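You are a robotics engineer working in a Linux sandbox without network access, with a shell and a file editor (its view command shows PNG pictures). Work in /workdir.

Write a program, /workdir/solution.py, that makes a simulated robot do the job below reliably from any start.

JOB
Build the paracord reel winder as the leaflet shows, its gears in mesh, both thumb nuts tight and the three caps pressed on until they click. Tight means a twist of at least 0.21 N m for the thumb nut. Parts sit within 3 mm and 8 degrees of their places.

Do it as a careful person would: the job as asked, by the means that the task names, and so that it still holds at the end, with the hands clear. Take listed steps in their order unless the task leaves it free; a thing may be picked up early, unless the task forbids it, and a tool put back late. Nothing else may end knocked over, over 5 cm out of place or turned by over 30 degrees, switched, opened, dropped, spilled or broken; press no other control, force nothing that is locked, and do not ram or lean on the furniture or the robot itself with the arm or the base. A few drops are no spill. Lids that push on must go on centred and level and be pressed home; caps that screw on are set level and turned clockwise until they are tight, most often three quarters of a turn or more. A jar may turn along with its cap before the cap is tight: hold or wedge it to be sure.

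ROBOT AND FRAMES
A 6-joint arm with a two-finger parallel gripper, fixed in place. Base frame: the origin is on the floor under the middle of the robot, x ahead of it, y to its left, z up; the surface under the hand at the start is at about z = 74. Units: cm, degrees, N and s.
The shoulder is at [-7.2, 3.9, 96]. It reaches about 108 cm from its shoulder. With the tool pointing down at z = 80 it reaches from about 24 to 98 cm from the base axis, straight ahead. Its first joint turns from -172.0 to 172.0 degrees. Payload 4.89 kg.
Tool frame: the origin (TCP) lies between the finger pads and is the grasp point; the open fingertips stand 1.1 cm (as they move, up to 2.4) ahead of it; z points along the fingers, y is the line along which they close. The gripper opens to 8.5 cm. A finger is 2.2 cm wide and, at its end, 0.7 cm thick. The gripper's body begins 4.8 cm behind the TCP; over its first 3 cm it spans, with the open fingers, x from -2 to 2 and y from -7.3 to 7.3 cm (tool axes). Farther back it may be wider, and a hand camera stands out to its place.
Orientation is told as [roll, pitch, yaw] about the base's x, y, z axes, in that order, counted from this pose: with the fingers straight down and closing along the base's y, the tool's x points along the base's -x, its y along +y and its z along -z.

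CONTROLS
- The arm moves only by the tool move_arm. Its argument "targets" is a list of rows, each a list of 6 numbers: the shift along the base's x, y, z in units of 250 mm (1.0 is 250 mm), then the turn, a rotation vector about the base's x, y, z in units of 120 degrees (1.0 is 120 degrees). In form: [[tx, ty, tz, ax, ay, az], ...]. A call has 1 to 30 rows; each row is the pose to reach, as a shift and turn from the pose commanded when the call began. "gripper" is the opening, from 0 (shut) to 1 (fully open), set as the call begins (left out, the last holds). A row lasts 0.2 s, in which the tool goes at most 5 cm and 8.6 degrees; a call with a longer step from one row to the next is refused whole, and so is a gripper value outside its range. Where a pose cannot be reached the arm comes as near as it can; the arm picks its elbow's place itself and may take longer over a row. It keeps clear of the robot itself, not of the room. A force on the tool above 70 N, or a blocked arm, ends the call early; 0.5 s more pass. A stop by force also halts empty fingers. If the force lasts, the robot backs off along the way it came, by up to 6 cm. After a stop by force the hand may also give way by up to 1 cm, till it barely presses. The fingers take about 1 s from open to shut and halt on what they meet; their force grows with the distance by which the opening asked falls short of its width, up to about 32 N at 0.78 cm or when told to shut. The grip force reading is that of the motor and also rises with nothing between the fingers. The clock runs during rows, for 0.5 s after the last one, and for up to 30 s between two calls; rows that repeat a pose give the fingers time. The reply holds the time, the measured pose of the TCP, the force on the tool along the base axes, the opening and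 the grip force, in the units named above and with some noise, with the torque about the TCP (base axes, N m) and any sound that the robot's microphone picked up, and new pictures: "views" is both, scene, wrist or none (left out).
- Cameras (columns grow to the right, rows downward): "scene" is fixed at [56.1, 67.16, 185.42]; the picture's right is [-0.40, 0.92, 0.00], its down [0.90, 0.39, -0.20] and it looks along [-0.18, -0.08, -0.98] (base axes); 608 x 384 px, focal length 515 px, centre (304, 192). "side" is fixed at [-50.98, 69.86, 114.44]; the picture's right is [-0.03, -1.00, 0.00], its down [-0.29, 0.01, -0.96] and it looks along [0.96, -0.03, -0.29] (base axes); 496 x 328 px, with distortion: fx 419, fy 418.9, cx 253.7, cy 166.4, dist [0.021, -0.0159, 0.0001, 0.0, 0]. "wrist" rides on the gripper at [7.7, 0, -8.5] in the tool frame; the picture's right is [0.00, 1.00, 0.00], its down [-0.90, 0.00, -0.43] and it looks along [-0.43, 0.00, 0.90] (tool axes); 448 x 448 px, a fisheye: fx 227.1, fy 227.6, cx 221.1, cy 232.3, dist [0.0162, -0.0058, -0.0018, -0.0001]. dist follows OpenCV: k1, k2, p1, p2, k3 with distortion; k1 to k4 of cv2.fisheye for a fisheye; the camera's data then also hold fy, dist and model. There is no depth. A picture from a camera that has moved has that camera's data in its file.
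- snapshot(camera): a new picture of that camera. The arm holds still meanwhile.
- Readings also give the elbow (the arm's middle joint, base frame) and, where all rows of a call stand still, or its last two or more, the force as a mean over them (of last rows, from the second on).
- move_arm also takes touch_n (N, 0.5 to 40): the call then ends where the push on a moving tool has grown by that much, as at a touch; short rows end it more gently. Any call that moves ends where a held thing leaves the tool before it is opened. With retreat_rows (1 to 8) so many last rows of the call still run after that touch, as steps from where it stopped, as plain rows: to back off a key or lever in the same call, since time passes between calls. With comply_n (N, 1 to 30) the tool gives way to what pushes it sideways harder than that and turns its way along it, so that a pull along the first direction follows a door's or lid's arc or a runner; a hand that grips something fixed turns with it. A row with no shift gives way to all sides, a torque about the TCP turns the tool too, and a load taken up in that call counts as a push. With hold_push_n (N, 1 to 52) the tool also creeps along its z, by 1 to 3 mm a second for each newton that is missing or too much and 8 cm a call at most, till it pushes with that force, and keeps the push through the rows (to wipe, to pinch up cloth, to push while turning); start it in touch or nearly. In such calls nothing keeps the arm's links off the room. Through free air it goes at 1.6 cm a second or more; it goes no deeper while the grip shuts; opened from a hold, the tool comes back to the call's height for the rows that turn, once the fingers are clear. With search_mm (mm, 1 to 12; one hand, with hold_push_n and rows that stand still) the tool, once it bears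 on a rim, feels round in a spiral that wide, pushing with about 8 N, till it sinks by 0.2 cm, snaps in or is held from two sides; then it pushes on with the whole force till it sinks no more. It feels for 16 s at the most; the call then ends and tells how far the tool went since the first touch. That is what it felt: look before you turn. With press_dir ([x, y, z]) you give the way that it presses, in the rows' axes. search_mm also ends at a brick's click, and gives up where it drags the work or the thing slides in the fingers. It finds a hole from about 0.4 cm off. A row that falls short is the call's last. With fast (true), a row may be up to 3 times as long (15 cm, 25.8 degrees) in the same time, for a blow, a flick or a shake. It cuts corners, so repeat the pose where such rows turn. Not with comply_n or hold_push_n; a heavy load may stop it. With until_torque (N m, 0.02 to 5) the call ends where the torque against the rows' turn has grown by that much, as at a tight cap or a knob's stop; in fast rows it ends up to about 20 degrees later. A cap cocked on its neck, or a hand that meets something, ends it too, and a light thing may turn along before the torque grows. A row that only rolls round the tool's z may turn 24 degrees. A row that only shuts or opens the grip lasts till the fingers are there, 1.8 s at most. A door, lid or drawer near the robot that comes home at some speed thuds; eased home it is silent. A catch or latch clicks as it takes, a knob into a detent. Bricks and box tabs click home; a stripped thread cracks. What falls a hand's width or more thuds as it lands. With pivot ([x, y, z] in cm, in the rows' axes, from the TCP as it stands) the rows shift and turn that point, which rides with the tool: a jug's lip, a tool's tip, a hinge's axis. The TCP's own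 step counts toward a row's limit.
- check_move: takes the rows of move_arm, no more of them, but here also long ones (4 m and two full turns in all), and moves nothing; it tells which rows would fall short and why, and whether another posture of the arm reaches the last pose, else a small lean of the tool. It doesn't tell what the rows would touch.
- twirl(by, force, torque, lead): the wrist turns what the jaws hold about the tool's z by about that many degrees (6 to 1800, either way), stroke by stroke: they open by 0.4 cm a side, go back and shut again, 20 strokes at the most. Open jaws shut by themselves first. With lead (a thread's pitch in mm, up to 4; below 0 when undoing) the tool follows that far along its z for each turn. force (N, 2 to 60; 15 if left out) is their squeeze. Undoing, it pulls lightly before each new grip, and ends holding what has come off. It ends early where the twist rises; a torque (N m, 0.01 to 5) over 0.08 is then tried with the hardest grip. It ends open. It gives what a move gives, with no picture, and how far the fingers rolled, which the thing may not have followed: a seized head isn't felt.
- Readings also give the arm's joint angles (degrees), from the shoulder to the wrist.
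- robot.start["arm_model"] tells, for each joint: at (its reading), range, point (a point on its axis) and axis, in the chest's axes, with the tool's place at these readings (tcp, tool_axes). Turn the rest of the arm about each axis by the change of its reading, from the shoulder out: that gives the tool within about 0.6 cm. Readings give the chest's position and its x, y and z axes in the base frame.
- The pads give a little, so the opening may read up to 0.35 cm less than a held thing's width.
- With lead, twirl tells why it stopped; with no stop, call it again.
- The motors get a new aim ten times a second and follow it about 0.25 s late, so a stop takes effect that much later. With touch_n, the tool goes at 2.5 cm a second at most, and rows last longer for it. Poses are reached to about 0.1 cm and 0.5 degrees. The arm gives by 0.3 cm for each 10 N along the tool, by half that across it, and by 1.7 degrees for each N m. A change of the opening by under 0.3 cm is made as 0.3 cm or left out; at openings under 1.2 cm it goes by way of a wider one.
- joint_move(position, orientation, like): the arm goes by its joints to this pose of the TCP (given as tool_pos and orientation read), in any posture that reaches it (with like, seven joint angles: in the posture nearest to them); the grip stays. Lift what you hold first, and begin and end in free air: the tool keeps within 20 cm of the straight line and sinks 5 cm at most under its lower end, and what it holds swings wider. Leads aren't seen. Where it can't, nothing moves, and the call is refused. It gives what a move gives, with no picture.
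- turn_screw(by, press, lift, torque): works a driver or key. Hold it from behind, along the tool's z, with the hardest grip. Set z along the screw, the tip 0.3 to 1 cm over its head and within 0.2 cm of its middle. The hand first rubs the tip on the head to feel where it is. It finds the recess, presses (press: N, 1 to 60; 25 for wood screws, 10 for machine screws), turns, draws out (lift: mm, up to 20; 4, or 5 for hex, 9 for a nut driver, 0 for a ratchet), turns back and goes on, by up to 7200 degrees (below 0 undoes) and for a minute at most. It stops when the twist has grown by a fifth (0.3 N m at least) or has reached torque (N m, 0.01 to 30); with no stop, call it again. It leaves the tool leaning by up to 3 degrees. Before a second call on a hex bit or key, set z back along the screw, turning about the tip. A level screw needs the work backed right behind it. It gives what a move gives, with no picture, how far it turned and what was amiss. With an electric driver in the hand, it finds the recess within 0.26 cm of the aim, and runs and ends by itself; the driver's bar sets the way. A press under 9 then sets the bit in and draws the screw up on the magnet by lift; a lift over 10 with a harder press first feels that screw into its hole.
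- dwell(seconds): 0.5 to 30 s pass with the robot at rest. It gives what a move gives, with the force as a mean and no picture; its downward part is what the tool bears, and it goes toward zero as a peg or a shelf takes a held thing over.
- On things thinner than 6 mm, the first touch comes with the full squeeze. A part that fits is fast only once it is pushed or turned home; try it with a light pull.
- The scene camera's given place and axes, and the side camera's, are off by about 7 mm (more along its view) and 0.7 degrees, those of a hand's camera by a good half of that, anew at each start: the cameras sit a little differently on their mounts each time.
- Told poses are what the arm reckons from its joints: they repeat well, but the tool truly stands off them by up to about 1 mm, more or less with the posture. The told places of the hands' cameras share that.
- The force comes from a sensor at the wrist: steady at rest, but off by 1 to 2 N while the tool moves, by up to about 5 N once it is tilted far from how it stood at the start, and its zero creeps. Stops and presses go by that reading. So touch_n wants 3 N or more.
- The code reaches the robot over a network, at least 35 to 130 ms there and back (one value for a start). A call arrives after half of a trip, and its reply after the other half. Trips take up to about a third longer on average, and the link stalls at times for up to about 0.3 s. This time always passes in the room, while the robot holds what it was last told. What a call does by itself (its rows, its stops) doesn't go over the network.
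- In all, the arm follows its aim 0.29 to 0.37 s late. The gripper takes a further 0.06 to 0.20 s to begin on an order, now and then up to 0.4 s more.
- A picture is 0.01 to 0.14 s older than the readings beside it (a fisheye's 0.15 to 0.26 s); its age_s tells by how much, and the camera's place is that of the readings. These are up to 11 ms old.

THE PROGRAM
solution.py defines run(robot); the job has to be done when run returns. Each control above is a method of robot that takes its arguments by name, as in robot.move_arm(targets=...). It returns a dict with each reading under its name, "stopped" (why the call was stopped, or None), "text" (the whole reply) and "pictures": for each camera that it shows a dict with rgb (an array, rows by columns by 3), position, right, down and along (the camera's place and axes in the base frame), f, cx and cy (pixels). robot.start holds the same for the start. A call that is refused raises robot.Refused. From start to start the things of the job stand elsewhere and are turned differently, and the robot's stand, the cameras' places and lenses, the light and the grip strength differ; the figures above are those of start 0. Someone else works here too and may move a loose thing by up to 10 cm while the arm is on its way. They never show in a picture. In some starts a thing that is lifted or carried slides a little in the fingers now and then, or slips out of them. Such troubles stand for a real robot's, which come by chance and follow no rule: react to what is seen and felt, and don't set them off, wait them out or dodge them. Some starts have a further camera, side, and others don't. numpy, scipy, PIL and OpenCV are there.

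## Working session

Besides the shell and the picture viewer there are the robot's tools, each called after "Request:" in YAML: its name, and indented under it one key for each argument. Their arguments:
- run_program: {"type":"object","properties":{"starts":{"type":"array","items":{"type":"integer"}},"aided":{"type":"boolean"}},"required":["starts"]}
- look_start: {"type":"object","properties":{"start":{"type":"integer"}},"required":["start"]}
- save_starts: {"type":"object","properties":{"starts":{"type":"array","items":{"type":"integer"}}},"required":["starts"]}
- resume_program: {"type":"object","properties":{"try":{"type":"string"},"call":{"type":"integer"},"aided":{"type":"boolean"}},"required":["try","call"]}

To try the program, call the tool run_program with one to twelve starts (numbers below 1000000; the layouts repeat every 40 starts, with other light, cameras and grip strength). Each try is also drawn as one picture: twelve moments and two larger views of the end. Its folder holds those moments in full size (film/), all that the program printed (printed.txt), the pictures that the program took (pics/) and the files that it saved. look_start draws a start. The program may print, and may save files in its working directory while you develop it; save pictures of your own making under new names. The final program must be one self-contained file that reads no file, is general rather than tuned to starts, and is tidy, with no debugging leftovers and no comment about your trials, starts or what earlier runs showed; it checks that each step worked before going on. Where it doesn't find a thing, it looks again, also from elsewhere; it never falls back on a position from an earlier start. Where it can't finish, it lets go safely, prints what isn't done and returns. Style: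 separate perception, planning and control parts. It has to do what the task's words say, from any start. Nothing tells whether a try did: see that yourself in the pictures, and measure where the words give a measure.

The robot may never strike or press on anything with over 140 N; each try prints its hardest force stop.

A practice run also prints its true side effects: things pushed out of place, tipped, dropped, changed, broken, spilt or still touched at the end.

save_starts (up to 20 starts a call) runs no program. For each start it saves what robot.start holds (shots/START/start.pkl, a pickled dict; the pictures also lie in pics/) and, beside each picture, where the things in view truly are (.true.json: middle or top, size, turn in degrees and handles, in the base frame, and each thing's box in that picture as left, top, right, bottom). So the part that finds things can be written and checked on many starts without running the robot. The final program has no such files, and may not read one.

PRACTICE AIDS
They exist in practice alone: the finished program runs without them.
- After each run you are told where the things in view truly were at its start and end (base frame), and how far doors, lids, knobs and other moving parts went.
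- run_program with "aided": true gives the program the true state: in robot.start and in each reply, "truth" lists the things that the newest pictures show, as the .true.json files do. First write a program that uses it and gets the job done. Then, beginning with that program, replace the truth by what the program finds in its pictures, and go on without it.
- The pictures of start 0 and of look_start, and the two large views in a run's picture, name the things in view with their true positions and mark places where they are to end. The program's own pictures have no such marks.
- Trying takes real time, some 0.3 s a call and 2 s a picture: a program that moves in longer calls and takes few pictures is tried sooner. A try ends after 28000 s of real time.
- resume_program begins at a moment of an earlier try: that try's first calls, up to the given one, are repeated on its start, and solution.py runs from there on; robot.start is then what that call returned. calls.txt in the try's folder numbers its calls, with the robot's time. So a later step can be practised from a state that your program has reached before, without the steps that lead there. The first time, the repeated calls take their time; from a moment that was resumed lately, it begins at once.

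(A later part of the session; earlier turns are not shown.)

```bash
cd /workdir && cat src/65_handling.py src/70_job.py
```

```text
# ----------------------------------------------------------------------------------------------
# Control: looking about
# ----------------------------------------------------------------------------------------------

CARRY_HEIGHT, SEARCH_HEIGHT = 5.5, 10.5
SURVEY_SPOTS = ((33, -16), (33, 10), (11, -3), (11, -18), (-11, -18), (-11, -3), (-33, 10), (-33, -16))
BASE_LOOKS = ((-7, 0, 20), (0, 45, 0), (7, 90, 25), (7, 180, 20), (0, 135, 0), (-7, 90, -5))    # x, yaw, lean
CLOSE_LOOKS = ((0, 0), (0, 30), (120, 25), (-120, 25))                                          # yaw, lean


class Impasse(Exception):
    """The job cannot go on."""


def travel(arm, scene, goal, opening=None, load=(), views="none", lowest=CARRY_HEIGHT):
    """Moves the hand over everything to this pose, and to this opening on the way."""
    openings = arm.opening, arm.opening if opening is None else opening
    route, options = plan_route(Relief(scene), arm.aim, goal, openings, load, lowest), {}
    if route is None:
        raise Trouble("there is no way for the arm")
    if opening is not None:
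        arm.follow(route[:2])
        route, options = route[2:], {"gripper": min(1.0, opening / FULL_OPENING)}
    if not arm.follow(route, settle=2, views=views, **options):
        scene.blocked.append(goal)
        raise Trouble(f"the arm was stopped: {arm.stopped}")
    arm.tare()


def insist(name, find, *looks):
    """Takes one look after another until `find` makes something of the views; returns that with them."""
    views = []
    for look in looks:
        views += look()
        found = find(views) if views else None
        if found is not None:
            return found, views
    raise Impasse(f"the {name} is not to be found")


class Lookout:
    """Takes the empty hand's camera about and keeps the scene up to date."""

    def __init__(self, arm):
        self.arm = arm
        table, _ = insist("table", lambda views: find_table(views, views[0].on_level(views[0].centre, TABLE_HEIGHT)),
                          lambda: [View(arm.reply["pictures"]["scene"])], lambda: [arm.scene_view(), arm.view()])
        self.scene = Scene(table)

    def look_at(self, target, distance, lowest=14.0, **wishes):
        """A view of this point from above, or none if the arm cannot get there."""
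        arm, scene = self.arm, self.scene
        screens = scene.screens()[:1] if scene.leaflet is not None else ()
        look = plan_look(Relief(scene), arm.aim, target, distance, lowest, screens, **wishes)
        if look is None:
            return []
        travel(arm, scene, look, FULL_OPENING, views="wrist", lowest=SEARCH_HEIGHT)
        return [arm.view()]

    def look_over(self, spots=SURVEY_SPOTS, distance=27.0, **wishes):
        return [view for x, y in spots for view in self.look_at(carry(self.scene.table.frame, (x, y, 0)), distance, **wishes)]

    def look_round(self, target):
        """Close views of a point from above and from three sides."""
        yaw = yaw_of(self.arm.aim)
        return [view for turn, lean in CLOSE_LOOKS for view in self.look_at(target, 22.0, yaw=yaw + turn, lean=lean)]

    def look_along_base(self):
        scene = self.scene
        along = yaw_of(scene.table.frame) + wrap(yaw_of(scene.base) - yaw_of(scene.table.frame), 180)
        return [view for x, yaw, lean in BASE_LOOKS
                for view in self.look_at(carry(scene.base, (x, 0, BASE_TOP)), 22.0, 15.0, yaw=along + yaw, lean=lean)]

    def survey(self):
        """Finds the leaflet, the base and the parts; returns the close views of the base."""
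        scene, high = self.scene, functools.partial(self.look_over, distance=48.0, lowest=35.0)
        leaflet, far = insist("leaflet", lambda views: find_leaflet(views, scene.table),
                              lambda: high(((-12, 0), (12, 0)), lean=20), lambda: high(((25, 5), (0, 5), (-25, 5)), lean=10))
        scene.leaflet = refine_leaflet(leaflet, far)
        scene.base, views = insist("base", lambda views: find_base(far + views, scene), self.look_over, lambda: self.look_over(lean=20))
        close = self.look_along_base()
        views += close
        self.calibrate(close, far + views)
        scene.table = refine_table(scene.table, far + views)
        scene.leaflet = refine_leaflet(scene.leaflet, far + views)
        scene.loose = find_parts([step.kind for step in STEPS], views, scene, scene.table.frame[:3, 3], scene.table.radius)
        for kind in SEARCH_ORDER:
            missing = sum(step.kind is kind for step in STEPS) - sum(part.kind is kind for part in scene.loose)
            scene.lost += [Part(kind, scene.table.frame, True) for _ in range(missing)]
        return close

    def calibrate(self, close, others=()):
        """Learns the hand camera's mount and the base's pose from close views of the base."""
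        mount, base, support = fit_mount(close, self.scene.base)
        if support < LEAST_SUPPORT:
            raise Trouble("the base is not seen clearly")
        self.arm.mount, self.scene.base = mount, base
        for view in others:
            view.remount(mount)

    def relocate_base(self):
        """Finds the base again after it has been moved."""
        scene, before = self.scene, self.scene.base
        base, _ = insist("base", lambda views: find_base(views, scene),
                         lambda: [view for x in (-8, 8) for view in self.look_at(carry(before, (x, 0, 0)), 36.0, 22.0)], self.look_over)
        scene.base = upright(*base[:3, 3], yaw_of(before) + wrap(yaw_of(base) - yaw_of(before), 180))
        scene.base, support = fit_base(self.look_along_base(), scene)
        if support < LEAST_SUPPORT:
            raise Trouble("the base is not seen clearly")

    def review(self, view):
        """Notes as lost what this view shows to have been moved; tells whether all was in its place."""
        moved = [part for part in self.scene.loose if has_moved(part, view, self.scene)]
        self.scene.lose(moved)
        return not moved

    def search(self, lost, step):
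        """Finds a part again: round where it last was, on its stand or this step's pin, or else anywhere on the table; or None."""
        scene, views, tried = self.scene, [], []
        near = scene.table.nearest(lost.middle)
        seats = [(frame, 0.1) for shape, frame in scene.stands if shape is lost.kind.stand]
        seats += [(scene.base @ step.seat, step.entry - step.z)] if lost.kind is step.kind else []
        threaded = [find_threaded(lost.kind, seat, height, self.look_round(seat[:3, 3]), scene)
                    for seat, height in seats if gap(near, seat[:3, 3]) < 3.0]
        for aside in ((0, 0, 0), (9, -4, 0), (-9, -4, 0)):
            views += self.look_at(scene.table.nearest(near + scene.table.frame[:3, :3] @ aside), 26.0)
            score, part = max([self.recognise(lost, views, near, 15.0, tried), *threaded], key=lambda find: find[0])
            if score > SURE_EVIDENCE:
                return part
        for lean in (0, 20):
            views = self.look_over(lean=lean)
            for _ in range(2):
                score, part = self.recognise(lost, views, scene.table.frame[:3, 3], scene.table.radius, tried)
                if score > SURE_EVIDENCE:
                    return part
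        return None

    def recognise(self, lost, views, centre, reach, tried):
        """The evidence for the likeliest sighting of a lost part, away from the places tried, and the part as seen."""
        scene, kind = self.scene, lost.kind
        for part in find_parts([kind], views, scene, centre, reach + kind.radius) if lost.stocked and views else ():
            return math.inf, part
        places = landing_places(scene, centre, reach)
        for place in tried:
            places = places[np.linalg.norm((places - place)[:, :2], axis=1) > 1.5]
        _, guess = find_fallen(kind, places, views, scene)
        if guess is None:
            return 0.0, None
        tried.append(guess.middle)
        close = self.look_round(guess.middle)
        floor = square_cells((*guess.middle[:2], scene.table.z), 2.0, 0.3).reshape(-1, 3)
        tops = landing_places(scene, guess.middle, 2.0)
        score, part = max((find_fallen(kind, places, close, scene) for places in (floor, tops[tops[:, 2] > scene.table.z + 0.1])),
                          key=lambda find: find[0])
        return max((score, part), find_propped(part, close, scene), key=lambda find: find[0]) if part else (0.0, None)


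# ----------------------------------------------------------------------------------------------
# Control: handling the parts
# ----------------------------------------------------------------------------------------------

SEATED_TWIST, FIRM_TWIST = 0.15, 0.3     # N m; a nut counts as tight from 0.21 on
MOST_STROKES = 36
PECKS = [(along, across) for across in (0.0, 0.15, -0.15) for along in (0.0, 0.14, -0.14, 0.28, -0.28)] + [(0.45, 0), (-0.45, 0), (0, 0)]


class Hand:
    """Takes parts, sets them in their places, and presses or screws them home."""

    def __init__(self, arm, scene):
        self.arm, self.scene = arm, scene
        self.part = None     # the part in the fingers
        self.grasp = None    # how it was taken
        self.held = None     # its pose in the tool frame

    @property
    def frame(self):
        """The held part's pose."""
        return self.arm.tool @ self.held

    def go(self, goal, opening=None, views="none"):
        shape = self.part and self.part.kind.shape
        load = [carry(self.held, points) for points in (shape.edges[::3, :3], *shape.solids())] if self.part else ()
        travel(self.arm, self.scene, goal, opening, load, views)

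    def bring(self, frame, views="none"):
        """Carries the held part to this pose."""
        self.go(frame @ inverse(self.held), views=views)

    def take(self, part, grasp):
        """Comes down round a part, closes on it and lifts it a little."""
        arm, kind = self.arm, part.kind
        arm.follow([shifted(grasp.tool, (HEADROOM - 1.0) * UP)])
        arm.follow([grasp.tool], 0.5, 2, touch_n=10.0)
        if arm.tool[2, 3] - grasp.tool[2, 3] > 0.25:
            self.give_up(part, grasp, f"the fingers did not get down round the {kind.name}")
        arm.ease_off()
        arm.grip(0.0, "wrist")
        if not -0.45 < arm.opening - grasp.width < 0.3:
            arm.grip(grasp.opening)
            self.give_up(part, grasp, f"the fingers did not close on the {kind.name}")
        self.scene.take_up(part)
        self.part, self.grasp, self.held = Part(kind, part.frame), grasp, inverse(arm.tool) @ part.frame
        arm.load_width = arm.opening
        self.check_hold(arm.view())
        arm.rise(2.0, 0.7)

    def give_up(self, part, grasp, reason):
        """Backs off from a grasp that has failed; the part has to be looked at anew."""
        self.scene.blocked.append(grasp.tool)
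        self.scene.lose([part])
        self.arm.rise(HEADROOM)
        raise Trouble(reason)

    def push(self, push):
        """Pushes a part along with the shut fingertips, or drags it by its top; it then has to be looked at anew."""
        arm, part = self.arm, push.part
        self.go(shifted(push.tool, HEADROOM * UP), 0.0)
        self.scene.blocked.append(push.tool)
        self.scene.lose([part])
        start, free = push.tool[:3, 3], arm.sink(HEADROOM + 0.5 * push.on_top, 6.0, 0.5)
        if push.on_top and not free:
            arm.drag(push.way)
        elif free and not push.on_top:
            arm.follow([shifted(push.tool, push.way)], 0.3, touch_n=6.0)
            arm.follow([shifted(arm.aim, 0.08 * (start - arm.aim[:3, 3]))])
        part.frame = shifted(part.frame, (arm.aim[:3, 3] - start) * (1, 1, 0))
        arm.rise(HEADROOM)

    def check_hold(self, view):
        """Learns from a view how the part sits in the fingers; tells whether it is still about as it was taken."""
        held = fit_held(self.part.kind, self.held, view)
        if held is not None:
            self.held = held
        return held is not None

    def let_go(self, opening, views="none"):
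        """Opens and rises; the part counts as lost until it has been seen again."""
        self.arm.ease_off()
        self.scene.lost.append(self.part.at(self.frame))
        self.part = None
        self.arm.grip(opening)
        self.arm.rise(HEADROOM, 1.5, settle=2, views=views)

    def set_down(self, release):
        """Sets the held part on the table."""
        self.bring(shifted(release.frame, 3.0 * UP))
        self.arm.sink(3.05, 5.0, 0.3)
        self.let_go(release.opening)

    def get_free(self):
        """Empties the hand after a mishap: what is still in it is set down on the table."""
        arm, width = self.arm, self.grasp.width
        arm.grip(0.0)
        arm.ease_off()
        holding = arm.opening > min(1.0, width - 0.3)
        if not holding or not arm.rise(HEADROOM, 0.5, touch_n=8.0) and arm.stopped != FELL_SHORT:
            self.let_go(width + 1.0)
            return
        arm.load_width = arm.opening
        release = plan_setting_down(self.scene, self.part.kind, self.grasp, self.held)
        if release is None:
            raise Impasse(f"there is no room to set the {self.part.kind.name} down")
        self.set_down(release)

    def hover(self, step, goal):
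        """Brings the part over its seat; returns its goal there as the hand camera sees it, or None if the base has moved."""
        scene, kind, on_base = self.scene, step.kind, inverse(self.scene.base) @ goal
        over = shifted(on_base, (step.entry + 1.5 - on_base[2, 3]) * UP)
        for tool in plan_sightings(scene, scene.base @ over @ inverse(self.held), self.arm.opening, kind is PLATE):
            self.go(tool, views="wrist")
            view = self.arm.view()
            if not self.check_hold(view):
                raise Trouble(f"the {kind.name} has slid in the fingers")
            base = refit_base(view, scene, [(kind.shape, view.tool @ self.held)])
            if base is not None:
                scene.base = base
                self.bring(base @ over)
                return base @ on_base
        return None

    def lower(self, step, goal):
        """Lowers the part from over its seat and works it in where it is held up; the smooth cord guide bears only a light push."""
        arm, kind = self.arm, step.kind
        entry, home = shifted(goal, (self.scene.base[2, 3] + step.entry - goal[2, 3]) * UP), goal[2, 3] + step.leeway
        arm.follow([shifted(entry, 0.3 * UP) @ inverse(self.held)], 0.6, 2)
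        wiggles = [functools.partial(self.wiggle, angle) for angle in kind.wiggles]
        push, searches = (10.0, 0.2), [arm.give_way, arm.feel_round] * 2
        if kind is GUIDE:
            push = 5.0, 0.08
            searches = [remedy for offset in PECKS for remedy in (wiggles[0], functools.partial(self.peck, entry, *offset))]
        while True:
            arm.sink(self.frame[2, 3] - home + 0.45, *push)
            if self.frame[2, 3] < home:
                return
            entered = self.frame[2, 3] < entry[2, 3] - (0.25 if kind is GUIDE else 0.6)
            remedies = wiggles if wiggles and (entered or not searches) else searches
            if not remedies:
                self.scene.blocked.append(arm.aim)
                raise Trouble(f"the {kind.name} does not go into its place")
            remedies.pop(0)()

    def wiggle(self, angle):
        """Turns the held part to and fro about its axis, less far where the hand has little room."""
        arm, relief, about = self.arm, Relief(self.scene), self.frame[:3, 3]
        while angle > 12 and max(relief.crowding(turned(arm.aim, side * angle * UP, about), arm.opening) for side in (-1, 1)) == math.inf:
            angle -= 4
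        arm.wiggle(about, angle)

    def peck(self, entry, along, across):
        """Lifts the part off the flat rim that holds it up, and brings it over another point near its entry.

        The height of the rim tells where along the camera's line of sight the part really is.
        """
        arm, frame = self.arm, self.frame
        sight, miss = frame[:3, 3] - carry(arm.tool, CAMERA_IN_TOOL), entry[2, 3] - frame[2, 3]
        if 0.08 < abs(miss) < 0.4:
            self.held = inverse(arm.tool) @ shifted(frame, sight * miss / sight[2])
        arm.rise(0.5)
        arm.follow([shifted(entry, rotation((0, 0, yaw_of(arm.aim))) @ (along, across, 0.3)) @ inverse(self.held)], 0.6, 2)

    def touch(self, point, force, swing=0):
        """Comes down on a point with the shut fingertips; returns how far above it they stopped."""
        tool = plan_press(self.scene, point, swing)
        if tool is None:
            raise Trouble("there is no room to press")
        self.go(shifted(tool, 1.6 * UP), 0.0)
        self.arm.sink(2.3 + ARM_GIVE * force, force, 0.15)
        return self.arm.tool[2, 3] - tool[2, 3]

    def press(self, point, force):
        """Presses on a point and rises again; returns how far above it the fingertips stopped."""
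        proud = self.touch(point, force)
        self.arm.rise(2.5)
        return proud

    def seat_plate(self, step):
        top = step.z + PLATE.height
        if max(self.press(carry(self.scene.base, (x, 0, top)), 15.0) for x in PLATE_PRESSES) > 0.2:
            raise Trouble("the bridge plate does not lie flat")

    def seat_guide(self, step):
        if abs(self.press(carry(self.scene.base @ step.seat, GUIDE.height * UP), 8.0)) > 0.25:
            raise Trouble("the cord guide does not stand in its slot")

    def screw_down(self, step):
        """Turns a nut down its stud and tightens it; where the fingers slip, the fingertips press and turn it."""
        arm, grip = self.arm, plan_twirl(self.scene, step)
        if grip is None:
            raise Trouble("there is no room to turn the thumb nut")
        seat, opening = self.scene.base @ step.seat, NUT.width + 0.9
        self.go(shifted(seat @ grip, 2.5 * UP), opening)
        if not arm.sink(2.5, 10.0, 0.4):
            raise Trouble("the fingers met something beside the thumb nut")
        for _ in range(MOST_STROKES):
            if arm.stroke(seat @ grip, opening, SEATED_TWIST, 23.0) or arm.opening < NUT.width - 0.5:
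                break
        tight = arm.opening > NUT.width - 0.5 and arm.stroke(seat @ grip, opening, FIRM_TWIST, 4.0)
        arm.grip(opening)
        arm.rise(3.0)
        proud = self.touch(carry(seat, NUT.height * UP), 8.0, 0 if tight else 60)
        tight = abs(proud) < 0.13 and (tight or arm.rub_round(47.0, 60.0, FIRM_TWIST))
        arm.rise(3.5)
        if not tight:
            raise Trouble("the thumb nut is not down and tight")

    def press_cap(self, step):
        """Presses a cap that has not yet clicked."""
        top = carry(self.scene.base @ step.seat, CAP.height * UP)
        for force in (32.0, 45.0):
            proud = self.press(top, force)
            if "snap" in self.arm.heard or abs(proud) < 0.1:
                return
            if proud < 0:
                break
        raise Trouble("the cap does not click on")
# ----------------------------------------------------------------------------------------------
# The job
# ----------------------------------------------------------------------------------------------

MOST_ROUNDS = 20     # for one step


class Builder:
    """Takes the leaflet's steps one by one."""

    def __init__(self, robot):
        self.arm = Arm(robot)
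        self.lookout = Lookout(self.arm)
        self.scene = self.lookout.scene
        self.hand = Hand(self.arm, self.scene)
        self.base_moved = False
        self.done = []

    def get_ready(self):
        """Finds everything, and feels for the base's height, on which all else rests."""
        scene = self.scene
        close = self.lookout.survey()
        proud = self.hand.press(carry(scene.base, (*BASE_TOUCH, BASE_TOP)), 6.0)
        scene.raise_all(proud)
        self.lookout.calibrate(close)

    def aim_at(self, part, grasp):
        """Looks at the part from over its grasp and corrects both; tells whether the grasp still holds good."""
        self.hand.go(shifted(grasp.tool, HEADROOM * UP), grasp.opening, "wrist")
        view = self.arm.view()
        if not self.lookout.review(view):
            return False
        look_alikes = (0,) if part.fallen else part.kind.look_alikes
        seen, _ = fit_part(part, [view], self.scene, self.scene.screens(part), 0.3, look_alikes=look_alikes)
        if seen is None:
            return True
        moved, change = gap(seen.position, part.position), seen.frame @ inverse(part.frame)
        grasp.tool, part.frame = change @ grasp.tool, seen.frame
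        return moved < 0.4 and abs(yaw_of(change)) < 10

    def advance(self, step):
        """Moves one part for this step: to its seat if it can, else to a better place on the table."""
        move = plan_move(self.scene, step)
        if move is None:
            raise Impasse(f"the hand cannot get at the {step.kind.name}")
        if isinstance(move, Push):
            self.hand.push(move)
        elif self.aim_at(move.part, move.grasp):
            self.hand.take(move.part, move.grasp)
            if move.to_seat:
                self.install(step, move.release)
            else:
                self.hand.set_down(move.release)

    def install(self, step, release):
        """Sets the held part on its seat and sees that it stays there; the caps and the guide are felt for later."""
        arm, hand, scene = self.arm, self.hand, self.scene
        goal = hand.hover(step, release.frame)
        if goal is None:
            self.base_moved = True
            raise Trouble("the base is not where it was")
        hand.lower(step, goal)
        if step.kind is CAP and "snap" not in arm.heard:
            arm.sink(0.8, 16.0, 0.1)
        hand.let_go(release.opening, "wrist")
        if step.kind in (CAP, GUIDE) or is_seated(step, arm.view(), scene):
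            scene.lost.pop()
            scene.built[step] = step.seat

    def secure(self, step):
        """Does what a part needs once it is on its seat."""
        if step.kind is PLATE:
            self.hand.seat_plate(step)
        elif step.kind is NUT:
            self.hand.screw_down(step)
        elif step.kind is CAP and "snap" not in self.arm.heard:
            self.hand.press_cap(step)
        elif step.kind is GUIDE:
            self.hand.seat_guide(step)

    def find_lost(self, step):
        """Looks for each part that is not known to be in its place; that of this step may turn out to be on its seat."""
        scene = self.scene
        while scene.lost:
            part = self.lookout.search(scene.lost[0], step)
            lost = scene.lost.pop(0)
            if part is None:
                scene.missing.append(lost)
            elif step.holds(part.kind, inverse(scene.base) @ part.frame):
                scene.built[step] = step.seat
            else:
                scene.loose.append(part)

    def regain(self, step):
        """Empties the hand and brings the scene up to date; a missing part is looked for again once it is needed."""
        scene = self.scene
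        if self.hand.part:
            self.hand.get_free()
        if self.base_moved:
            self.lookout.relocate_base()
            self.base_moved = False
        for _ in range(2):
            self.find_lost(step)
            if step in scene.built or any(part.kind is step.kind for part in scene.loose):
                return
            scene.lost, scene.missing = scene.missing, []
        raise Impasse(f"a {step.kind.name} is not to be found")

    def complete(self, step):
        scene, reason = self.scene, f"the {step.kind.name} does not get to its place"
        for _ in range(MOST_ROUNDS):
            try:
                self.regain(step)
                self.arm.heard = ""
                if step not in scene.built:
                    self.advance(step)
                if step in scene.built:
                    self.secure(step)
                    self.done.append(step)
                    return
            except Trouble as trouble:
                reason = str(trouble)
                if scene.built.pop(step, None) is not None:
                    self.arm.rise(HEADROOM)
                    scene.lost.append(Part(step.kind, scene.base @ step.seat))
        raise Impasse(reason)

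    def withdraw(self):
        """Sets down whatever is in the hand and takes the hand clear of the work."""
        with contextlib.suppress(Trouble, Impasse):
            if self.hand.part:
                self.hand.get_free()
        with contextlib.suppress(Trouble):
            if self.hand.part:
                self.arm.sink(self.arm.tool[2, 3] - self.scene.table.z, 5.0, 0.4)
                self.hand.let_go(self.hand.grasp.width + 1.0)
            if self.scene.base is not None:
                self.lookout.look_at(self.scene.base[:3, 3], 36.0, 24.0)


def run(robot):
    builder = None
    try:
        builder = Builder(robot)
        builder.get_ready()
        for step in STEPS:
            builder.complete(step)
    except (Trouble, Impasse) as reason:
        left = [step.kind.name for step in STEPS if builder is None or step not in builder.done]
        print(f"Stopped because {reason}. Not fitted: {', '.join(left)}.")
    if builder:
        builder.withdraw()
```

```bash
cd /workdir && cat src/50_planning.py src/60_control.py src/15_gripper.py
```

```text
# ----------------------------------------------------------------------------------------------
# Planning: what the arm reaches, and what is in its way
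# ----------------------------------------------------------------------------------------------

WALL_GAPS = (2.2, 0.0, 15.0)     # room beside the table: right, behind, left
ROLL_LIMIT = 168.0
LOWER_HALF = np.array([(0, 0, -1)] + [heading(yaw) * c - UP * s for yaw in range(0, 360, 45)
                                      for c, s in ((1, 0), (0.71, 0.71))])


def posture(tool):
    """The last joint's angle and balls (centre, radius) round the arm; None if out of reach."""
    axis = tool[:3, 2]
    wrist = tool[:3, 3] - TOOL_LENGTH * axis
    swing = bearing(wrist - SHOULDER) - math.degrees(math.asin(WRIST_ASIDE / max(gap(wrist, SHOULDER), 14.0)))
    ahead, left = heading(swing), heading(swing + 90)
    back = np.cross(left, axis)
    back /= np.linalg.norm(back)
    knuckle = wrist + WRIST_LINK * back
    forearm_end = knuckle - WRIST_ASIDE * left
    span = np.linalg.norm(forearm_end - SHOULDER)
    if not 22.0 < span < UPPER_ARM + FOREARM - 0.9:
        return None
    rise = math.asin((forearm_end - SHOULDER)[2] / span)
    rise += math.acos((UPPER_ARM ** 2 + span ** 2 - FOREARM ** 2) / (2 * UPPER_ARM * span))
    elbow = SHOULDER + UPPER_ARM * (ahead * math.cos(rise) + UP * math.sin(rise))
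    links = ((elbow, elbow + 15 * left, 6.5), (elbow, forearm_end, 4.5), (forearm_end - 1.8 * left, knuckle, 4.5),
             (knuckle + 2 * back, wrist, 4.5), (wrist - 2 * axis, wrist + 10 * axis, 4.5))
    balls = np.array([(*centre, radius) for start, end, radius in links for centre in np.linspace(start, end, 5)])
    if (np.linalg.norm(balls[:, :2] - MAST, axis=1) - balls[:, 3]).min() < MAST_RADIUS:
        return None
    roll = math.degrees(math.atan2(np.cross(back, tool[:3, 0]) @ axis, back @ tool[:3, 0]))
    return roll, balls


class Relief:
    """A height map of the table with all that is on it, if wished without one part or step.

    It is kept in copies that are widened by growing margins.
    """

    CELL, MARGINS, RIM = 0.2, (0.25, 0.6, 1.3), 4.0

    def __init__(self, scene, without=None):
        table, leaflet = scene.table, scene.leaflet
        self.table, self.to_table, self.blocked, self.costs = table, inverse(table.frame), scene.blocked, {}
        size = np.ceil(2 * (table.half + self.RIM) / self.CELL).astype(int)
        heights = np.full(size[::-1], table.z, np.float32)
        if leaflet is None:
            heights += LEAFLET_LENGTH
        else:
            cells = grid(*(np.arange(count) * self.CELL - half - self.RIM for count, half in zip(size, table.half)))
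            x, y, _ = np.moveaxis(carry(inverse(leaflet) @ table.frame, cells), -1, 0)
            lean = math.radians(LEAFLET_LEAN)
            rise = np.clip((y + 0.25) / math.tan(lean), 0.0, LEAFLET_LENGTH * math.cos(lean))
            heights += rise * (np.abs(x) < LEAFLET_WIDTH / 2 + 0.4)
        for corners in (carry(frame, solid) for shape, frame in scene.things(without) for solid in shape.solids()):
            outline = cv2.convexHull(np.round(self._cells(corners)).astype(np.int32))
            mask = cv2.fillConvexPoly(np.zeros(heights.shape, np.uint8), outline, 1) > 0
            heights[mask] = np.maximum(heights[mask], corners[:, 2].max())
        self.maps = [cv2.dilate(heights, cv2.getStructuringElement(cv2.MORPH_ELLIPSE, (2 * round(margin / self.CELL) + 1,) * 2))
                     for margin in self.MARGINS]

    def _cells(self, points):
        return (carry(self.to_table, points)[..., :2] + self.table.half + self.RIM) / self.CELL

    def heights(self, points, level):
        columns, rows = np.round(self._cells(points)).astype(int).T
        inside = (columns >= 0) & (rows >= 0) & (columns < self.maps[0].shape[1]) & (rows < self.maps[0].shape[0])
        heights = np.full(len(points), self.table.z)
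        heights[inside] = self.maps[level][rows[inside], columns[inside]]
        return heights

    def wall_room(self, points):
        x, y, _ = carry(self.to_table, points).T
        (length, depth), (right, behind, left) = self.table.half, WALL_GAPS
        return np.minimum(np.minimum(length + right - x, depth + behind - y), length + left + x)

    def arm_room(self, tool, opening):
        """How far arm and hand stay off the walls and the arm off things; negative where it cannot take this pose."""
        arm = posture(tool)
        if arm is None or abs(arm[0]) > ROLL_LIMIT:
            return -100.0
        centres, radii = arm[1][:, :3], arm[1][:, 3]
        hand = carry(tool, gripper_points(round(opening, 1))[::7])
        room = min((self.wall_room(centres) - radii).min(), self.wall_room(hand).min())
        for level, margin, left in ((2, 1.5, 1.5), (1, 0.6, 0.5), (0, 0.2, -100.0)):
            if self.lift_needed((centres[:, None] + (radii[:, None, None] + margin) * LOWER_HALF).reshape(-1, 3), level) < 0:
                break
            room = min(room, left)
        return room

    def lift_needed(self, points, level):
        """How far these points have to rise to be above everything."""
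        return (self.heights(points, level) - points[:, 2]).max()

    def crowding(self, tool, opening):
        """A cost for how close this pose comes to things and walls; infinite where it touches them."""
        points = carry(tool, gripper_points(round(opening, 1)))
        if self.lift_needed(points, 0) > -0.1:
            return math.inf
        room = self.arm_room(tool, opening)
        if room < 0:
            return math.inf
        close = [cost for level, cost in ((1, 2.0), (2, 0.7)) if self.lift_needed(points, level) > -0.1]
        return sum(close) + 0.8 * max(0.0, 3.5 - room) + 3.0 * max(0.0, 1.0 - room) + max(0.0, abs(posture(tool)[0]) - 140) / 20

    def descent_cost(self, tool, opening, headroom):
        """The cost of coming down to this pose from above; infinite where that cannot be done."""
        key = (tool.round(2) + 0.0).tobytes(), opening, headroom
        if key not in self.costs:
            cost = self.crowding(tool, opening)
            cost += sum(4.0 * (tool[:3, 1] @ other[:3, 1]) ** 6 for other in self.blocked if gap(tool[:3, 3], other[:3, 3]) < 2.0)
            self.costs[key] = cost if cost < math.inf and self.arm_room(shifted(tool, headroom * UP), opening) >= 0 else math.inf
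        return self.costs[key]


def blend(start, goal, turn):
    """Poses in small steps from start to goal, with the tool turning by `turn` about the vertical."""
    yaw, lean = yaw_of(start), lean_of(start)
    count = 1 + int(max(gap(start[:3, 3], goal[:3, 3]) / 2.0, abs(turn) / 7.0, abs(lean_of(goal) - lean) / 5.0))
    between = [pose(start[:3, 3] + share * (goal[:3, 3] - start[:3, 3]),
                    tool_axes(yaw + share * turn, lean + share * (lean_of(goal) - lean)))
               for share in np.arange(1, count) / count]
    return [start, *between, goal]


def arch(relief, poses, points, level, lowest):
    """The same way, rising no earlier and staying up no longer than these points of the hand need."""
    needed = []
    for tool in poses:
        placed = carry(tool, points)
        needed.append(tool[2, 3] + max(relief.lift_needed(placed, level) + 1.0 + 0.5 * level, lowest - placed[:, 2].min()))
    needed = np.pad(needed, 1, "edge")
    needed = np.r_[poses[0][2, 3], np.maximum(np.maximum(needed[:-2], needed[2:]), needed[1:-1]), poses[-1][2, 3]]
    heights = np.minimum(np.maximum.accumulate(needed), np.maximum.accumulate(needed[::-1])[::-1])
    return [shifted(tool, (z - tool[2, 3]) * UP) for tool, z in zip([poses[0], *poses, poses[-1]], heights)]


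def courses(start, goal, hub):
    """Level ways from start to goal, the plainest first: straight, or by a place where the tool turns."""
    middle = (start[:3, 3] + goal[:3, 3]) / 2
    short = wrap(yaw_of(goal) - yaw_of(start))
    for via, turn in itertools.product((None, middle, (middle + hub) / 2, hub), (short, short - math.copysign(360, short))):
        if via is None:
            yield blend(start, goal, turn)
            continue
        for before, after in ((0.0, 1.0), (0.5, 0.5), (0.0, 0.0), (1.0, 1.0)):
            first, second = (pose(via, tool_axes(yaw_of(start) + share * turn, lean_of(end) * (before != after)))
                             for share, end in ((before, start), (after, goal)))
            yield (blend(start, first, before * turn) + blend(first, second, (after - before) * turn)
                   + blend(second, goal, (1 - after) * turn))


def plan_route(relief, start, goal, openings, load=(), lowest=0.0):
    """A way for the tool over everything, while its opening goes from one value to another.

    load: points of a held part in the tool frame.  lowest: the least height over the table on the way.
    """
    points = np.vstack([gripper_points(opening) for opening in np.unique(np.linspace(*openings, 3).round(1))] + [*load])
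    hub = carry(relief.table.frame, (0, 6 - relief.table.half[1], 0))
    hub[2] = min(start[2, 3], goal[2, 3])
    at_start, at_goal = (relief.arm_room(tool, max(openings)) for tool in (start, goal))
    least_room = min(2.0, at_goal, at_start if at_start > -10.0 else 0.0) - 0.3
    for level, floor in ((2, lowest), (1, lowest), (0, lowest), (0, 0.0)):
        for poses in courses(start, goal, hub):
            route = arch(relief, poses, points, level, relief.table.z + floor)
            checked = route[1:] if at_start > -10.0 else [tool for tool in route if gap(tool[:3, 3], start[:3, 3]) > 8.0]
            if all(relief.arm_room(tool, max(openings)) >= max(least_room, -10.0) for tool in checked):
                return route
    return None


def plan_look(relief, tool, target, distance, lowest, screens=(), yaw=None, lean=0.0):
    """A pose near this one from which the hand camera looks down at the target."""
    options = []
    for trial_yaw, trial_lean, aside in itertools.product(range(0, 360, 15), (-35, -20, -10, 0, 10, 20, 35), (10, -10, 28)):
        axes = tool_axes(trial_yaw, trial_lean)
        eye = target - distance * tool_axes(trial_yaw, trial_lean + aside)[:, 2]
        turn = abs(wrap(trial_yaw - (yaw_of(tool) if yaw is None else yaw)))
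        cost = abs(trial_lean + aside - lean) / 10 + abs(aside - 10) / 15 + abs(trial_lean) / 40 + turn / (90 if yaw is None else 15)
        options.append((cost, pose(eye - axes @ CAMERA_IN_TOOL, axes), eye))
    for _, look, eye in sorted(options, key=lambda option: option[0]):
        look = shifted(look, max(0.0, relief.table.z + lowest - look[2, 3]) * UP)
        hidden = any(shape.hides(carry(inverse(frame), eye), carry(inverse(frame), target), 0.0) for shape, frame in screens)
        if not hidden and relief.crowding(shifted(look, -2.0 * UP), FULL_OPENING) < math.inf \
                and relief.arm_room(look, FULL_OPENING) > 3.0:
            return look
    return None
# ----------------------------------------------------------------------------------------------
# Control: moving the arm
# ----------------------------------------------------------------------------------------------

STROKE = 90.0        # the turn of one stroke on a nut
ARM_GIVE = 0.03      # how far the arm gives along the tool for each newton
FELL_SHORT = "it fell short"


class Trouble(Exception):
    """Something did not go as planned."""


def steps_between(start, goal, stride, swing=8.0):
    """Poses from start (left out) to goal, at most `stride` cm and `swing` degrees apart."""
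    shift, turn = goal[:3, 3] - start[:3, 3], rotation_vector(goal[:3, :3] @ start[:3, :3].T)
    count = max(1, math.ceil(np.linalg.norm(shift) / stride), math.ceil(np.linalg.norm(turn) / swing))
    return [turned(shifted(start, shift * share), turn * share) for share in np.arange(1, count + 1) / count]


def rolls(tool, angle, swing):
    """Poses that roll the tool about its own axis, clockwise as seen from behind, at most `swing` degrees apart."""
    count = max(1, math.ceil(abs(angle) / swing))
    return [turned(tool, angle * share * tool[:3, 2]) for share in np.arange(1, count + 1) / count]


class Arm:
    """The robot's arm, moved by poses of the tool, with its latest readings."""

    def __init__(self, robot):
        self.robot = robot
        self.mount = np.zeros(6)
        self.heard = ""
        self.free_push = 0.0
        self.load_width = 0.0    # the opening round what the fingers are meant to hold
        self._read(robot.start)
        self.aim = self.tool

    def _read(self, reply):
        self.reply = reply
        self.tool = pose(reply["tool_pos"], Rotation.from_euler("xyz", reply["orientation"], degrees=True).as_matrix() @ TOOL_DOWN)
        self.opening = min(max(reply["grip_width"], 0.0), FULL_OPENING)
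        self.push = reply.get("mean force", reply["force"])[2] - self.free_push
        self.stopped = reply["stopped"] or ""
        self.heard += f" {reply.get('heard', '')}"

    def _call(self, poses, views="none", **options):
        """One call through these poses.  Rows count from the aim, which the readings keep in check."""
        rows = [np.r_[(tool[:3, 3] - self.aim[:3, 3]) / 25.0, rotation_vector(tool[:3, :3] @ self.aim[:3, :3].T) / 120.0].tolist()
                for tool in poses]
        try:
            self._read(self.robot.move_arm(targets=rows, views=views, **options))
        except self.robot.Refused as refusal:
            raise Trouble(f"a move was refused: {refusal}") from refusal
        shift = self.tool[:3, 3] - poses[-1][:3, 3]
        turn = rotation_vector(self.tool[:3, :3] @ poses[-1][:3, :3].T)
        yielded = self.stopped or "hold_push_n" in options
        if yielded or np.linalg.norm(shift[:2]) > 0.3 or np.linalg.norm(turn) > 1.5:
            self.aim = shifted(self.tool, -ARM_GIVE * max(0.0, self.push - 2.0) * UP)
        elif abs(self.push) < 2.5:
            self.aim = turned(shifted(poses[-1], 0.3 * shift), 0.3 * turn)
        else:
            self.aim = poses[-1]
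        if not yielded and np.linalg.norm(shift) > 2.0:
            self.stopped = FELL_SHORT
        if self.load_width and (self.opening < self.load_width - 0.6 or "left the tool" in self.stopped):
            raise Trouble("the part has slipped")

    def follow(self, route, stride=4.5, settle=1, views="none", **options):
        """Goes through these poses; tells whether it got to the end without a stop."""
        poses = [self.aim]
        for tool in route:
            if not np.allclose(tool, poses[-1], atol=0.01):
                poses += steps_between(poses[-1], tool, stride)
        poses = poses[1:] + poses[-1:] * max(settle, len(poses) == 1)
        while poses:
            poses, count = steps_between(self.aim, poses[0], 4.8, 8.3) + poses[1:], 1
            while count < min(len(poses), 30) and np.trace(poses[count][:3, :3] @ self.aim[:3, :3].T) > -0.9:
                count += 1
            batch, poses = poses[:count], poses[count:]
            self._call(batch, "none" if poses else views, **options)
            if self.stopped:
                return False
        return True

    def tare(self):
        """Takes the present force reading as that of a hand in free air."""
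        self.free_push += self.push
        self.push = 0.0

    def rise(self, height, stride=1.0, **options):
        return self.follow([shifted(self.aim, height * UP)], stride, **options)

    def sink(self, depth, force, stride=0.2):
        """Goes slowly down; tells whether it got there without a push of this force."""
        return self.follow([shifted(self.aim, -depth * UP)], stride, 2, touch_n=force)

    def ease_off(self):
        """Takes away the push on what is under the hand."""
        if self.push > 3.0:
            self.rise(ARM_GIVE * self.push)

    def bear_down(self, force, poses, **options):
        """Pushes straight down with this force through these poses."""
        self._call(poses, hold_push_n=float(np.clip(force + self.free_push, 1.0, 52.0)), press_dir=[0, 0, -1], **options)

    def give_way(self):
        """Pushes down and lets a chamfer lead the held part in."""
        self.bear_down(8.0, [self.aim] * 8, comply_n=1.5)

    def feel_round(self):
        """Feels in a spiral for the hole."""
        self.bear_down(8.0, [self.aim] * 10, search_mm=3.0)

    def wiggle(self, about, angle):
        """Turns to and fro about the upright through a point, with a light push."""
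        shares = np.sin(np.linspace(0.0, 2 * math.pi, 29))
        self.bear_down(5.0, [turned(self.aim, (0, 0, angle * share), about) for share in shares])

    def drag(self, way):
        """Moves over the table by `way`, with a light push on what is under the fingertips."""
        self.bear_down(5.0, [self.aim] * 3 + steps_between(self.aim, shifted(self.aim, way), 0.5))

    def stroke(self, end, opening, torque, swing):
        """Turns back open, then clockwise to the end pose with the fingers shut; tells whether the twist rose to `torque`."""
        ahead = wrap(yaw_of(self.aim) - yaw_of(end))
        centring = steps_between(self.aim, turned(end, ahead * UP), 1.0)
        back = rolls(centring[-1], ahead - STROKE, 23.0)
        self._call([self.aim, *centring, *back, back[-1]], gripper=opening / FULL_OPENING)
        self._call([self.aim, *rolls(self.aim, STROKE, swing)], gripper=0.0, until_torque=torque)
        return "torque" in self.stopped

    def rub_round(self, force, angle, torque):
        """Turns clockwise while pushing down; tells whether the twist rose to `torque`."""
        self.bear_down(force, [self.aim] * 10)
        self.bear_down(force, rolls(self.aim, angle, 3.0), until_torque=torque)
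        return "torque" in self.stopped

    def grip(self, opening, views="none"):
        self.load_width = 0.0
        self._call([self.aim] * 2, views, gripper=min(1.0, opening / FULL_OPENING))

    def view(self):
        """The hand camera's picture from the latest call, or a new one."""
        if "wrist" not in self.reply["pictures"]:
            self._call([self.aim], "wrist")
        return View(self.reply["pictures"]["wrist"], self.tool, self.opening, self.mount)

    def scene_view(self):
        return View(self.robot.snapshot(camera="scene")["pictures"]["scene"])
# ----------------------------------------------------------------------------------------------
# The robot
# ----------------------------------------------------------------------------------------------

FULL_OPENING = 8.5
FINGER_HALF_WIDTH = 1.1
FISHEYE_RADIUS = 236
CAMERA_IN_TOOL = np.array([7.7, 0.0, -8.5])
SHOULDER = np.array([6.0, 0.0, 96.0])
MAST, MAST_RADIUS = np.array([-8.0, -16.6]), 4.7     # the post on the robot's stand
UPPER_ARM, FOREARM, WRIST_ASIDE, WRIST_LINK, TOOL_LENGTH = 42.5, 39.2, 13.4, 10.0, 24.2


def finger_reach(opening):
    """How far the fingertips stand ahead of the TCP at this opening."""
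    return -3.3 + math.sqrt(5.715 ** 2 - (opening / 2 - 0.6) ** 2)


def gripper_blocks(opening):
    """What the gripper hides from its camera, as blocks (low corner, high corner) in the tool frame."""
    tip, half = finger_reach(opening), opening / 2
    blocks = [((-2.0, -4.5, -7.8), (2.0, 4.5, -4.8)), ((-3.8, -4.5, -14.0), (3.8, 4.5, -7.8))]
    for inner, outer, width, back, front in ((half, half + 0.8, FINGER_HALF_WIDTH, tip - 3.8, tip),
                                             (half + 0.7, half + 1.5, 0.8, tip - 3.8, tip - 1.0),
                                             (half / 2 + 0.45, half / 2 + 5.1, 1.9, -9.0, tip - 3.9)):
        blocks.append(((-width, inner, back), (width, outer, front)))
        blocks.append(((-width, -outer, back), (width, -inner, front)))
    return [(np.array(low), np.array(high)) for low, high in blocks]


def box_skin(low, high, spacing):
    """Points all over the surface of a box."""
    ticks = [np.linspace(a, b, 2 + int((b - a) / spacing)) for a, b in zip(low, high)]
    block = np.stack(np.meshgrid(*ticks), -1).reshape(-1, 3)
    return block[np.any((block == low) | (block == high), 1)]


@functools.cache
def gripper_points(opening):
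    """Points all over the hand, with its camera and connector, in the tool frame."""
    tip, half = finger_reach(opening), opening / 2
    swing = 0.58 - math.asin((half - 0.6) / 5.715)
    knuckle, heel = (3.06 + 3.17 * math.cos(swing), -8.35 + 3.17 * math.sin(swing)), (half + 2.55, tip - 5.1)
    finger = [box_skin((-FINGER_HALF_WIDTH, half, tip - 3.8), (FINGER_HALF_WIDTH, half + 0.75, tip), 0.4),
              box_skin((-0.8, half + 0.75, tip - 4.0), (0.8, half + 1.45, tip - 1.1), 0.5)]
    for start, end, width in (((half + 1.0, tip - 4.2), heel, 1.1), (heel, knuckle, 1.4), (knuckle, (3.06, -8.35), 1.0),
                              ((half + 0.75, tip - 4.45), (1.32, -7.75), 1.95)):
        way = np.subtract(end, start)
        bar = box_skin((-width, -0.55, -0.55), (width, np.linalg.norm(way) + 0.55, 0.55), 0.7)
        finger.append(carry(pose((0, *start), rotation((bearing(way), 0, 0))), bar))
    finger = np.vstack(finger)
    boxes = (((-2.0, -4.0, -7.8), (2.0, 4.0, -4.8)), ((-3.8, -4.2, -14.0), (3.8, 4.2, -7.8)),
             ((3.5, -2.2, -13.0), (10.5, 2.2, -7.2)), ((-6.3, -3.0, -13.0), (-3.5, 3.0, -7.7)))
    return np.vstack([finger, finger * (1, -1, 1)] + [box_skin(low, high, 0.85) for low, high in boxes])
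```

```bash
cd /workdir && cat dev/lib.py && sed -n 1,229p src/25_kit.py | grep -n -i "cap\|crank\|reel" && ls runs | tail -20 && cat dev/lg.sh
```

```text
import glob,json,pickle,sys,os
sys.path.insert(0,'/workdir/tmp')
from mont import mont
_src=''.join(open(f).read()+'\n\n' for f in sorted(glob.glob('/workdir/src/*.py')))
open('/workdir/tmp/_all.py','w').write(_src)
exec(compile(_src,'/workdir/tmp/_all.py','exec'))
np.set_printoptions(precision=3,suppress=True,linewidth=160)
CAM_IN_TOOL=pose([7.687,0,-8.4],np.array([[0,1,0],[-0.9028,0,-0.4301],[-0.4301,0,0.9028]]).T)
def V(png,mount=np.zeros(6),opening=8.5):
    p=json.load(open(png[:-4]+'.json')); p['rgb']=cv2.imread(png)[...,::-1]
    v=View(p,None,opening,mount)
    if 'wrist' in png: v.tool=v.told@inverse(CAM_IN_TOOL)
    return v
def draw(view,items,centre=None,size=60,zoom=6,lab='',screens=()):
    c=view.project(np.array(centre,float)) if centre is not None else view.centre
    x0,y0=c[0]-size,c[1]-size
    M=np.array([[zoom,0,-x0*zoom],[0,zoom,-y0*zoom]])
    im=cv2.warpAffine(np.ascontiguousarray(view.rgb[...,::-1]),M,(int(2*size*zoom),)*2,flags=cv2.INTER_CUBIC)
    im=(255*(im/255.)**0.7).astype(np.uint8)
    for shape,fr in items:
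        e=edges_in_view(shape,fr,view,screens)
        if len(e)==0: continue
        for p in view.project(carry(fr,e[:,:3])):
            cv2.circle(im,(int((p[0]-x0)*zoom*4),int((p[1]-y0)*zoom*4)),4,(0,255,0),-1,cv2.LINE_AA,2)
    cv2.putText(im,lab,(4,14),0,0.45,(0,255,255))
    return im
def REC(run):
    "-> scene view, truth dict list, [(tag, View)]"
    sc,tr,rec=pickle.load(open(f'/workdir/runs/{run}/rec.pkl','rb'))
    T={}
    for l in [tr]+[r[4] or [] for r in rec]:
        for t in l: T[(t['name'],tuple(t['centre']))]=t
    return View(sc),list(T.values()),[(r[0],View(r[1],r[2],r[3])) for r in rec]
def SITE(run):
    "calibrated survey: table, leaflet, base, views, truth"
    sc,T,vs=REC(run); W=[v for _,v in vs]; f=f'/workdir/runs/{run}/site.pkl'
    if not os.path.exists(f):
        table=find_table([sc],sc.on_level(sc.centre,74)); L=find_leaflet(W[:2],table); scr=[(leaflet_shape(),leaflet_sheet(L))]
        m,B,_=calibrate(W[10:],find_base(W[:10],table,scr))
        for v in W: v.remount(m)
        table=refine_table(table,W[:10]); pickle.dump((table.frame,table.half,L,B,m),open(f,'wb'))
    fr,h,L,B,m=pickle.load(open(f,'rb'))
    for v in W: v.remount(m)
    return Table(fr,h),L,B,W,T
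NAMES={'shaft bush':BUSH,'large gear':LARGE_GEAR,'middle gear':MIDDLE_GEAR,'small gear':SMALL_GEAR,'pillar':PILLAR,'bridge plate':PLATE,'crank':CRANK,'winder reel':REEL,'cord guide':GUIDE,'shaft cap':CAP,'thumb nut':NUT,'winder base':BASE}
def true_part(t):
    k=NAMES[t['name']]; fr=upright(*t['centre'][:2],74+k.rest,t['yaw'])
    return Part(k,fr@upright(1.53,0,0) if k is CRANK else fr,True)
KN={k.name:k for k in SEARCH_ORDER}
def RUN(run):
    "-> list of (record, View, Scene) of a job run"
    out=[]
    for r in pickle.load(open(f'/workdir/runs/{run}/rec.pkl','rb')):
        sc=Scene(Table(*r['table'])); sc.leaflet=r['leaflet']; sc.base=r['base']; sc.loose=[Part(KN[n],f) for n,f in r['loose']]; sc.built={STEPS[i]:f for i,f in r['built']}
        for p in sc.loose: p.stocked=not p.fallen and abs(p.frame[2,3]-74-p.kind.rest)<0.25
        for d,b,f in r.get('rests',()): s=Shape(); s.drums=d; s.blocks=b; sc.stands.append((s,f))
        out.append((r,View(r['pic'],r['tool'],r['opening'],r['mount']),sc))
    return out
def TRUTH(run):
    "true parts at the start, from the aided records (first sighting of each)"
    T=[]
    for r in pickle.load(open(f'/workdir/runs/{run}/rec.pkl','rb')):
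        if r['caller']!='look_at': break
        for t in r['truth'] or []:
            if t['name'] in NAMES and not any(u['name']==t['name'] and gap(u['centre'],t['centre'])<1 for u in T): T.append(t)
    return [true_part(t) for t in T]
def SURVEY(run):
    "-> calibrated survey views, empty scene, parts found in the run"
    R=RUN(run); n=next(i for i,(r,_,_) in enumerate(R) if r['loose']); W=[v for _,v,_ in R[:n]]
    for v in W: v.remount(R[n][0]['mount'])
    sc=R[n][2]; found=sc.loose; sc.loose=[]; return W,sc,found
def MK(r): return View(r['pic'],r['tool'],r['opening'],r['mount'])
def SC(r):
    sc=Scene(Table(*r['table'])); sc.leaflet=r['leaflet']; sc.base=r['base']; sc.loose=[Part(KN[n],f) for n,f in r['loose']]; sc.built={STEPS[i]:f for i,f in r['built']}
    for p in sc.loose: p.stocked=not p.fallen and abs(p.frame[2,3]-74-p.kind.rest)<0.25
    for d,b,f in r.get('rests',()): s=Shape(); s.drums=d; s.blocks=b; sc.stands.append((s,f))
    return sc
def show(p): return '%s%s/%.0f/t%.0f'%(p.kind.name,p.frame[:3,3].round(2),yaw_of(p.frame),tilt_of(p.frame)) if p else 'None'
35:def cap_shape():
58:def reel_shape():
63:def crank_shape():
137:CAP = Kind("cap", cap_shape(), 1.2, 1.4, (0.0, 1.0, 1.4), BLACK, 2.36, (0.25,),
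151:REEL = Kind("reel", reel_shape(), 3.1, 4.1, (1.2, 2.9, 4.1), ORANGE,
154:CRANK = Kind("crank", crank_shape(), 4.6, 4.0, (0.9, 1.4, 1.4), BLACK,
178:        """How far over its seat the part may stay when it is let go: a nut is yet to be turned down, a cap to be pressed."""
179:        return {NUT: NUT_TRAVEL + 0.22, CAP: 0.5}.get(self.kind, 0.3)
196:         on_pin(REEL, 3, 5.76), on_pin(CRANK, 1, 5.76, 90.0),
197:         on_pin(CAP, 1, PIN_TOP[1] - 0.86), on_pin(CAP, 2, PIN_TOP[2] - 0.86), on_pin(CAP, 3, PIN_TOP[3] - 0.86),
040_start127
040_start128
040_start129
040_start130
040_start131
040_start132
040_start133
040_start134
040_start135
041_start131
042_start129
042_start131
042_start3
042_start45
042_start59
042_start70
042_start87
042_start96
043_start124
044_start124
#!/bin/bash
# lg.sh RUN [from-pattern]: short log
f=$(ls -d /workdir/runs/$1*|head -1)/log.txt
grep -v "^   \(lower\|hover\|aim_at\|refit_base\|fit_held\|recognise\) \|^    \|is_seated  -> True" $f | cut -c1-${W:-170} | sed -n "/${2:-.}/,\$p"
```

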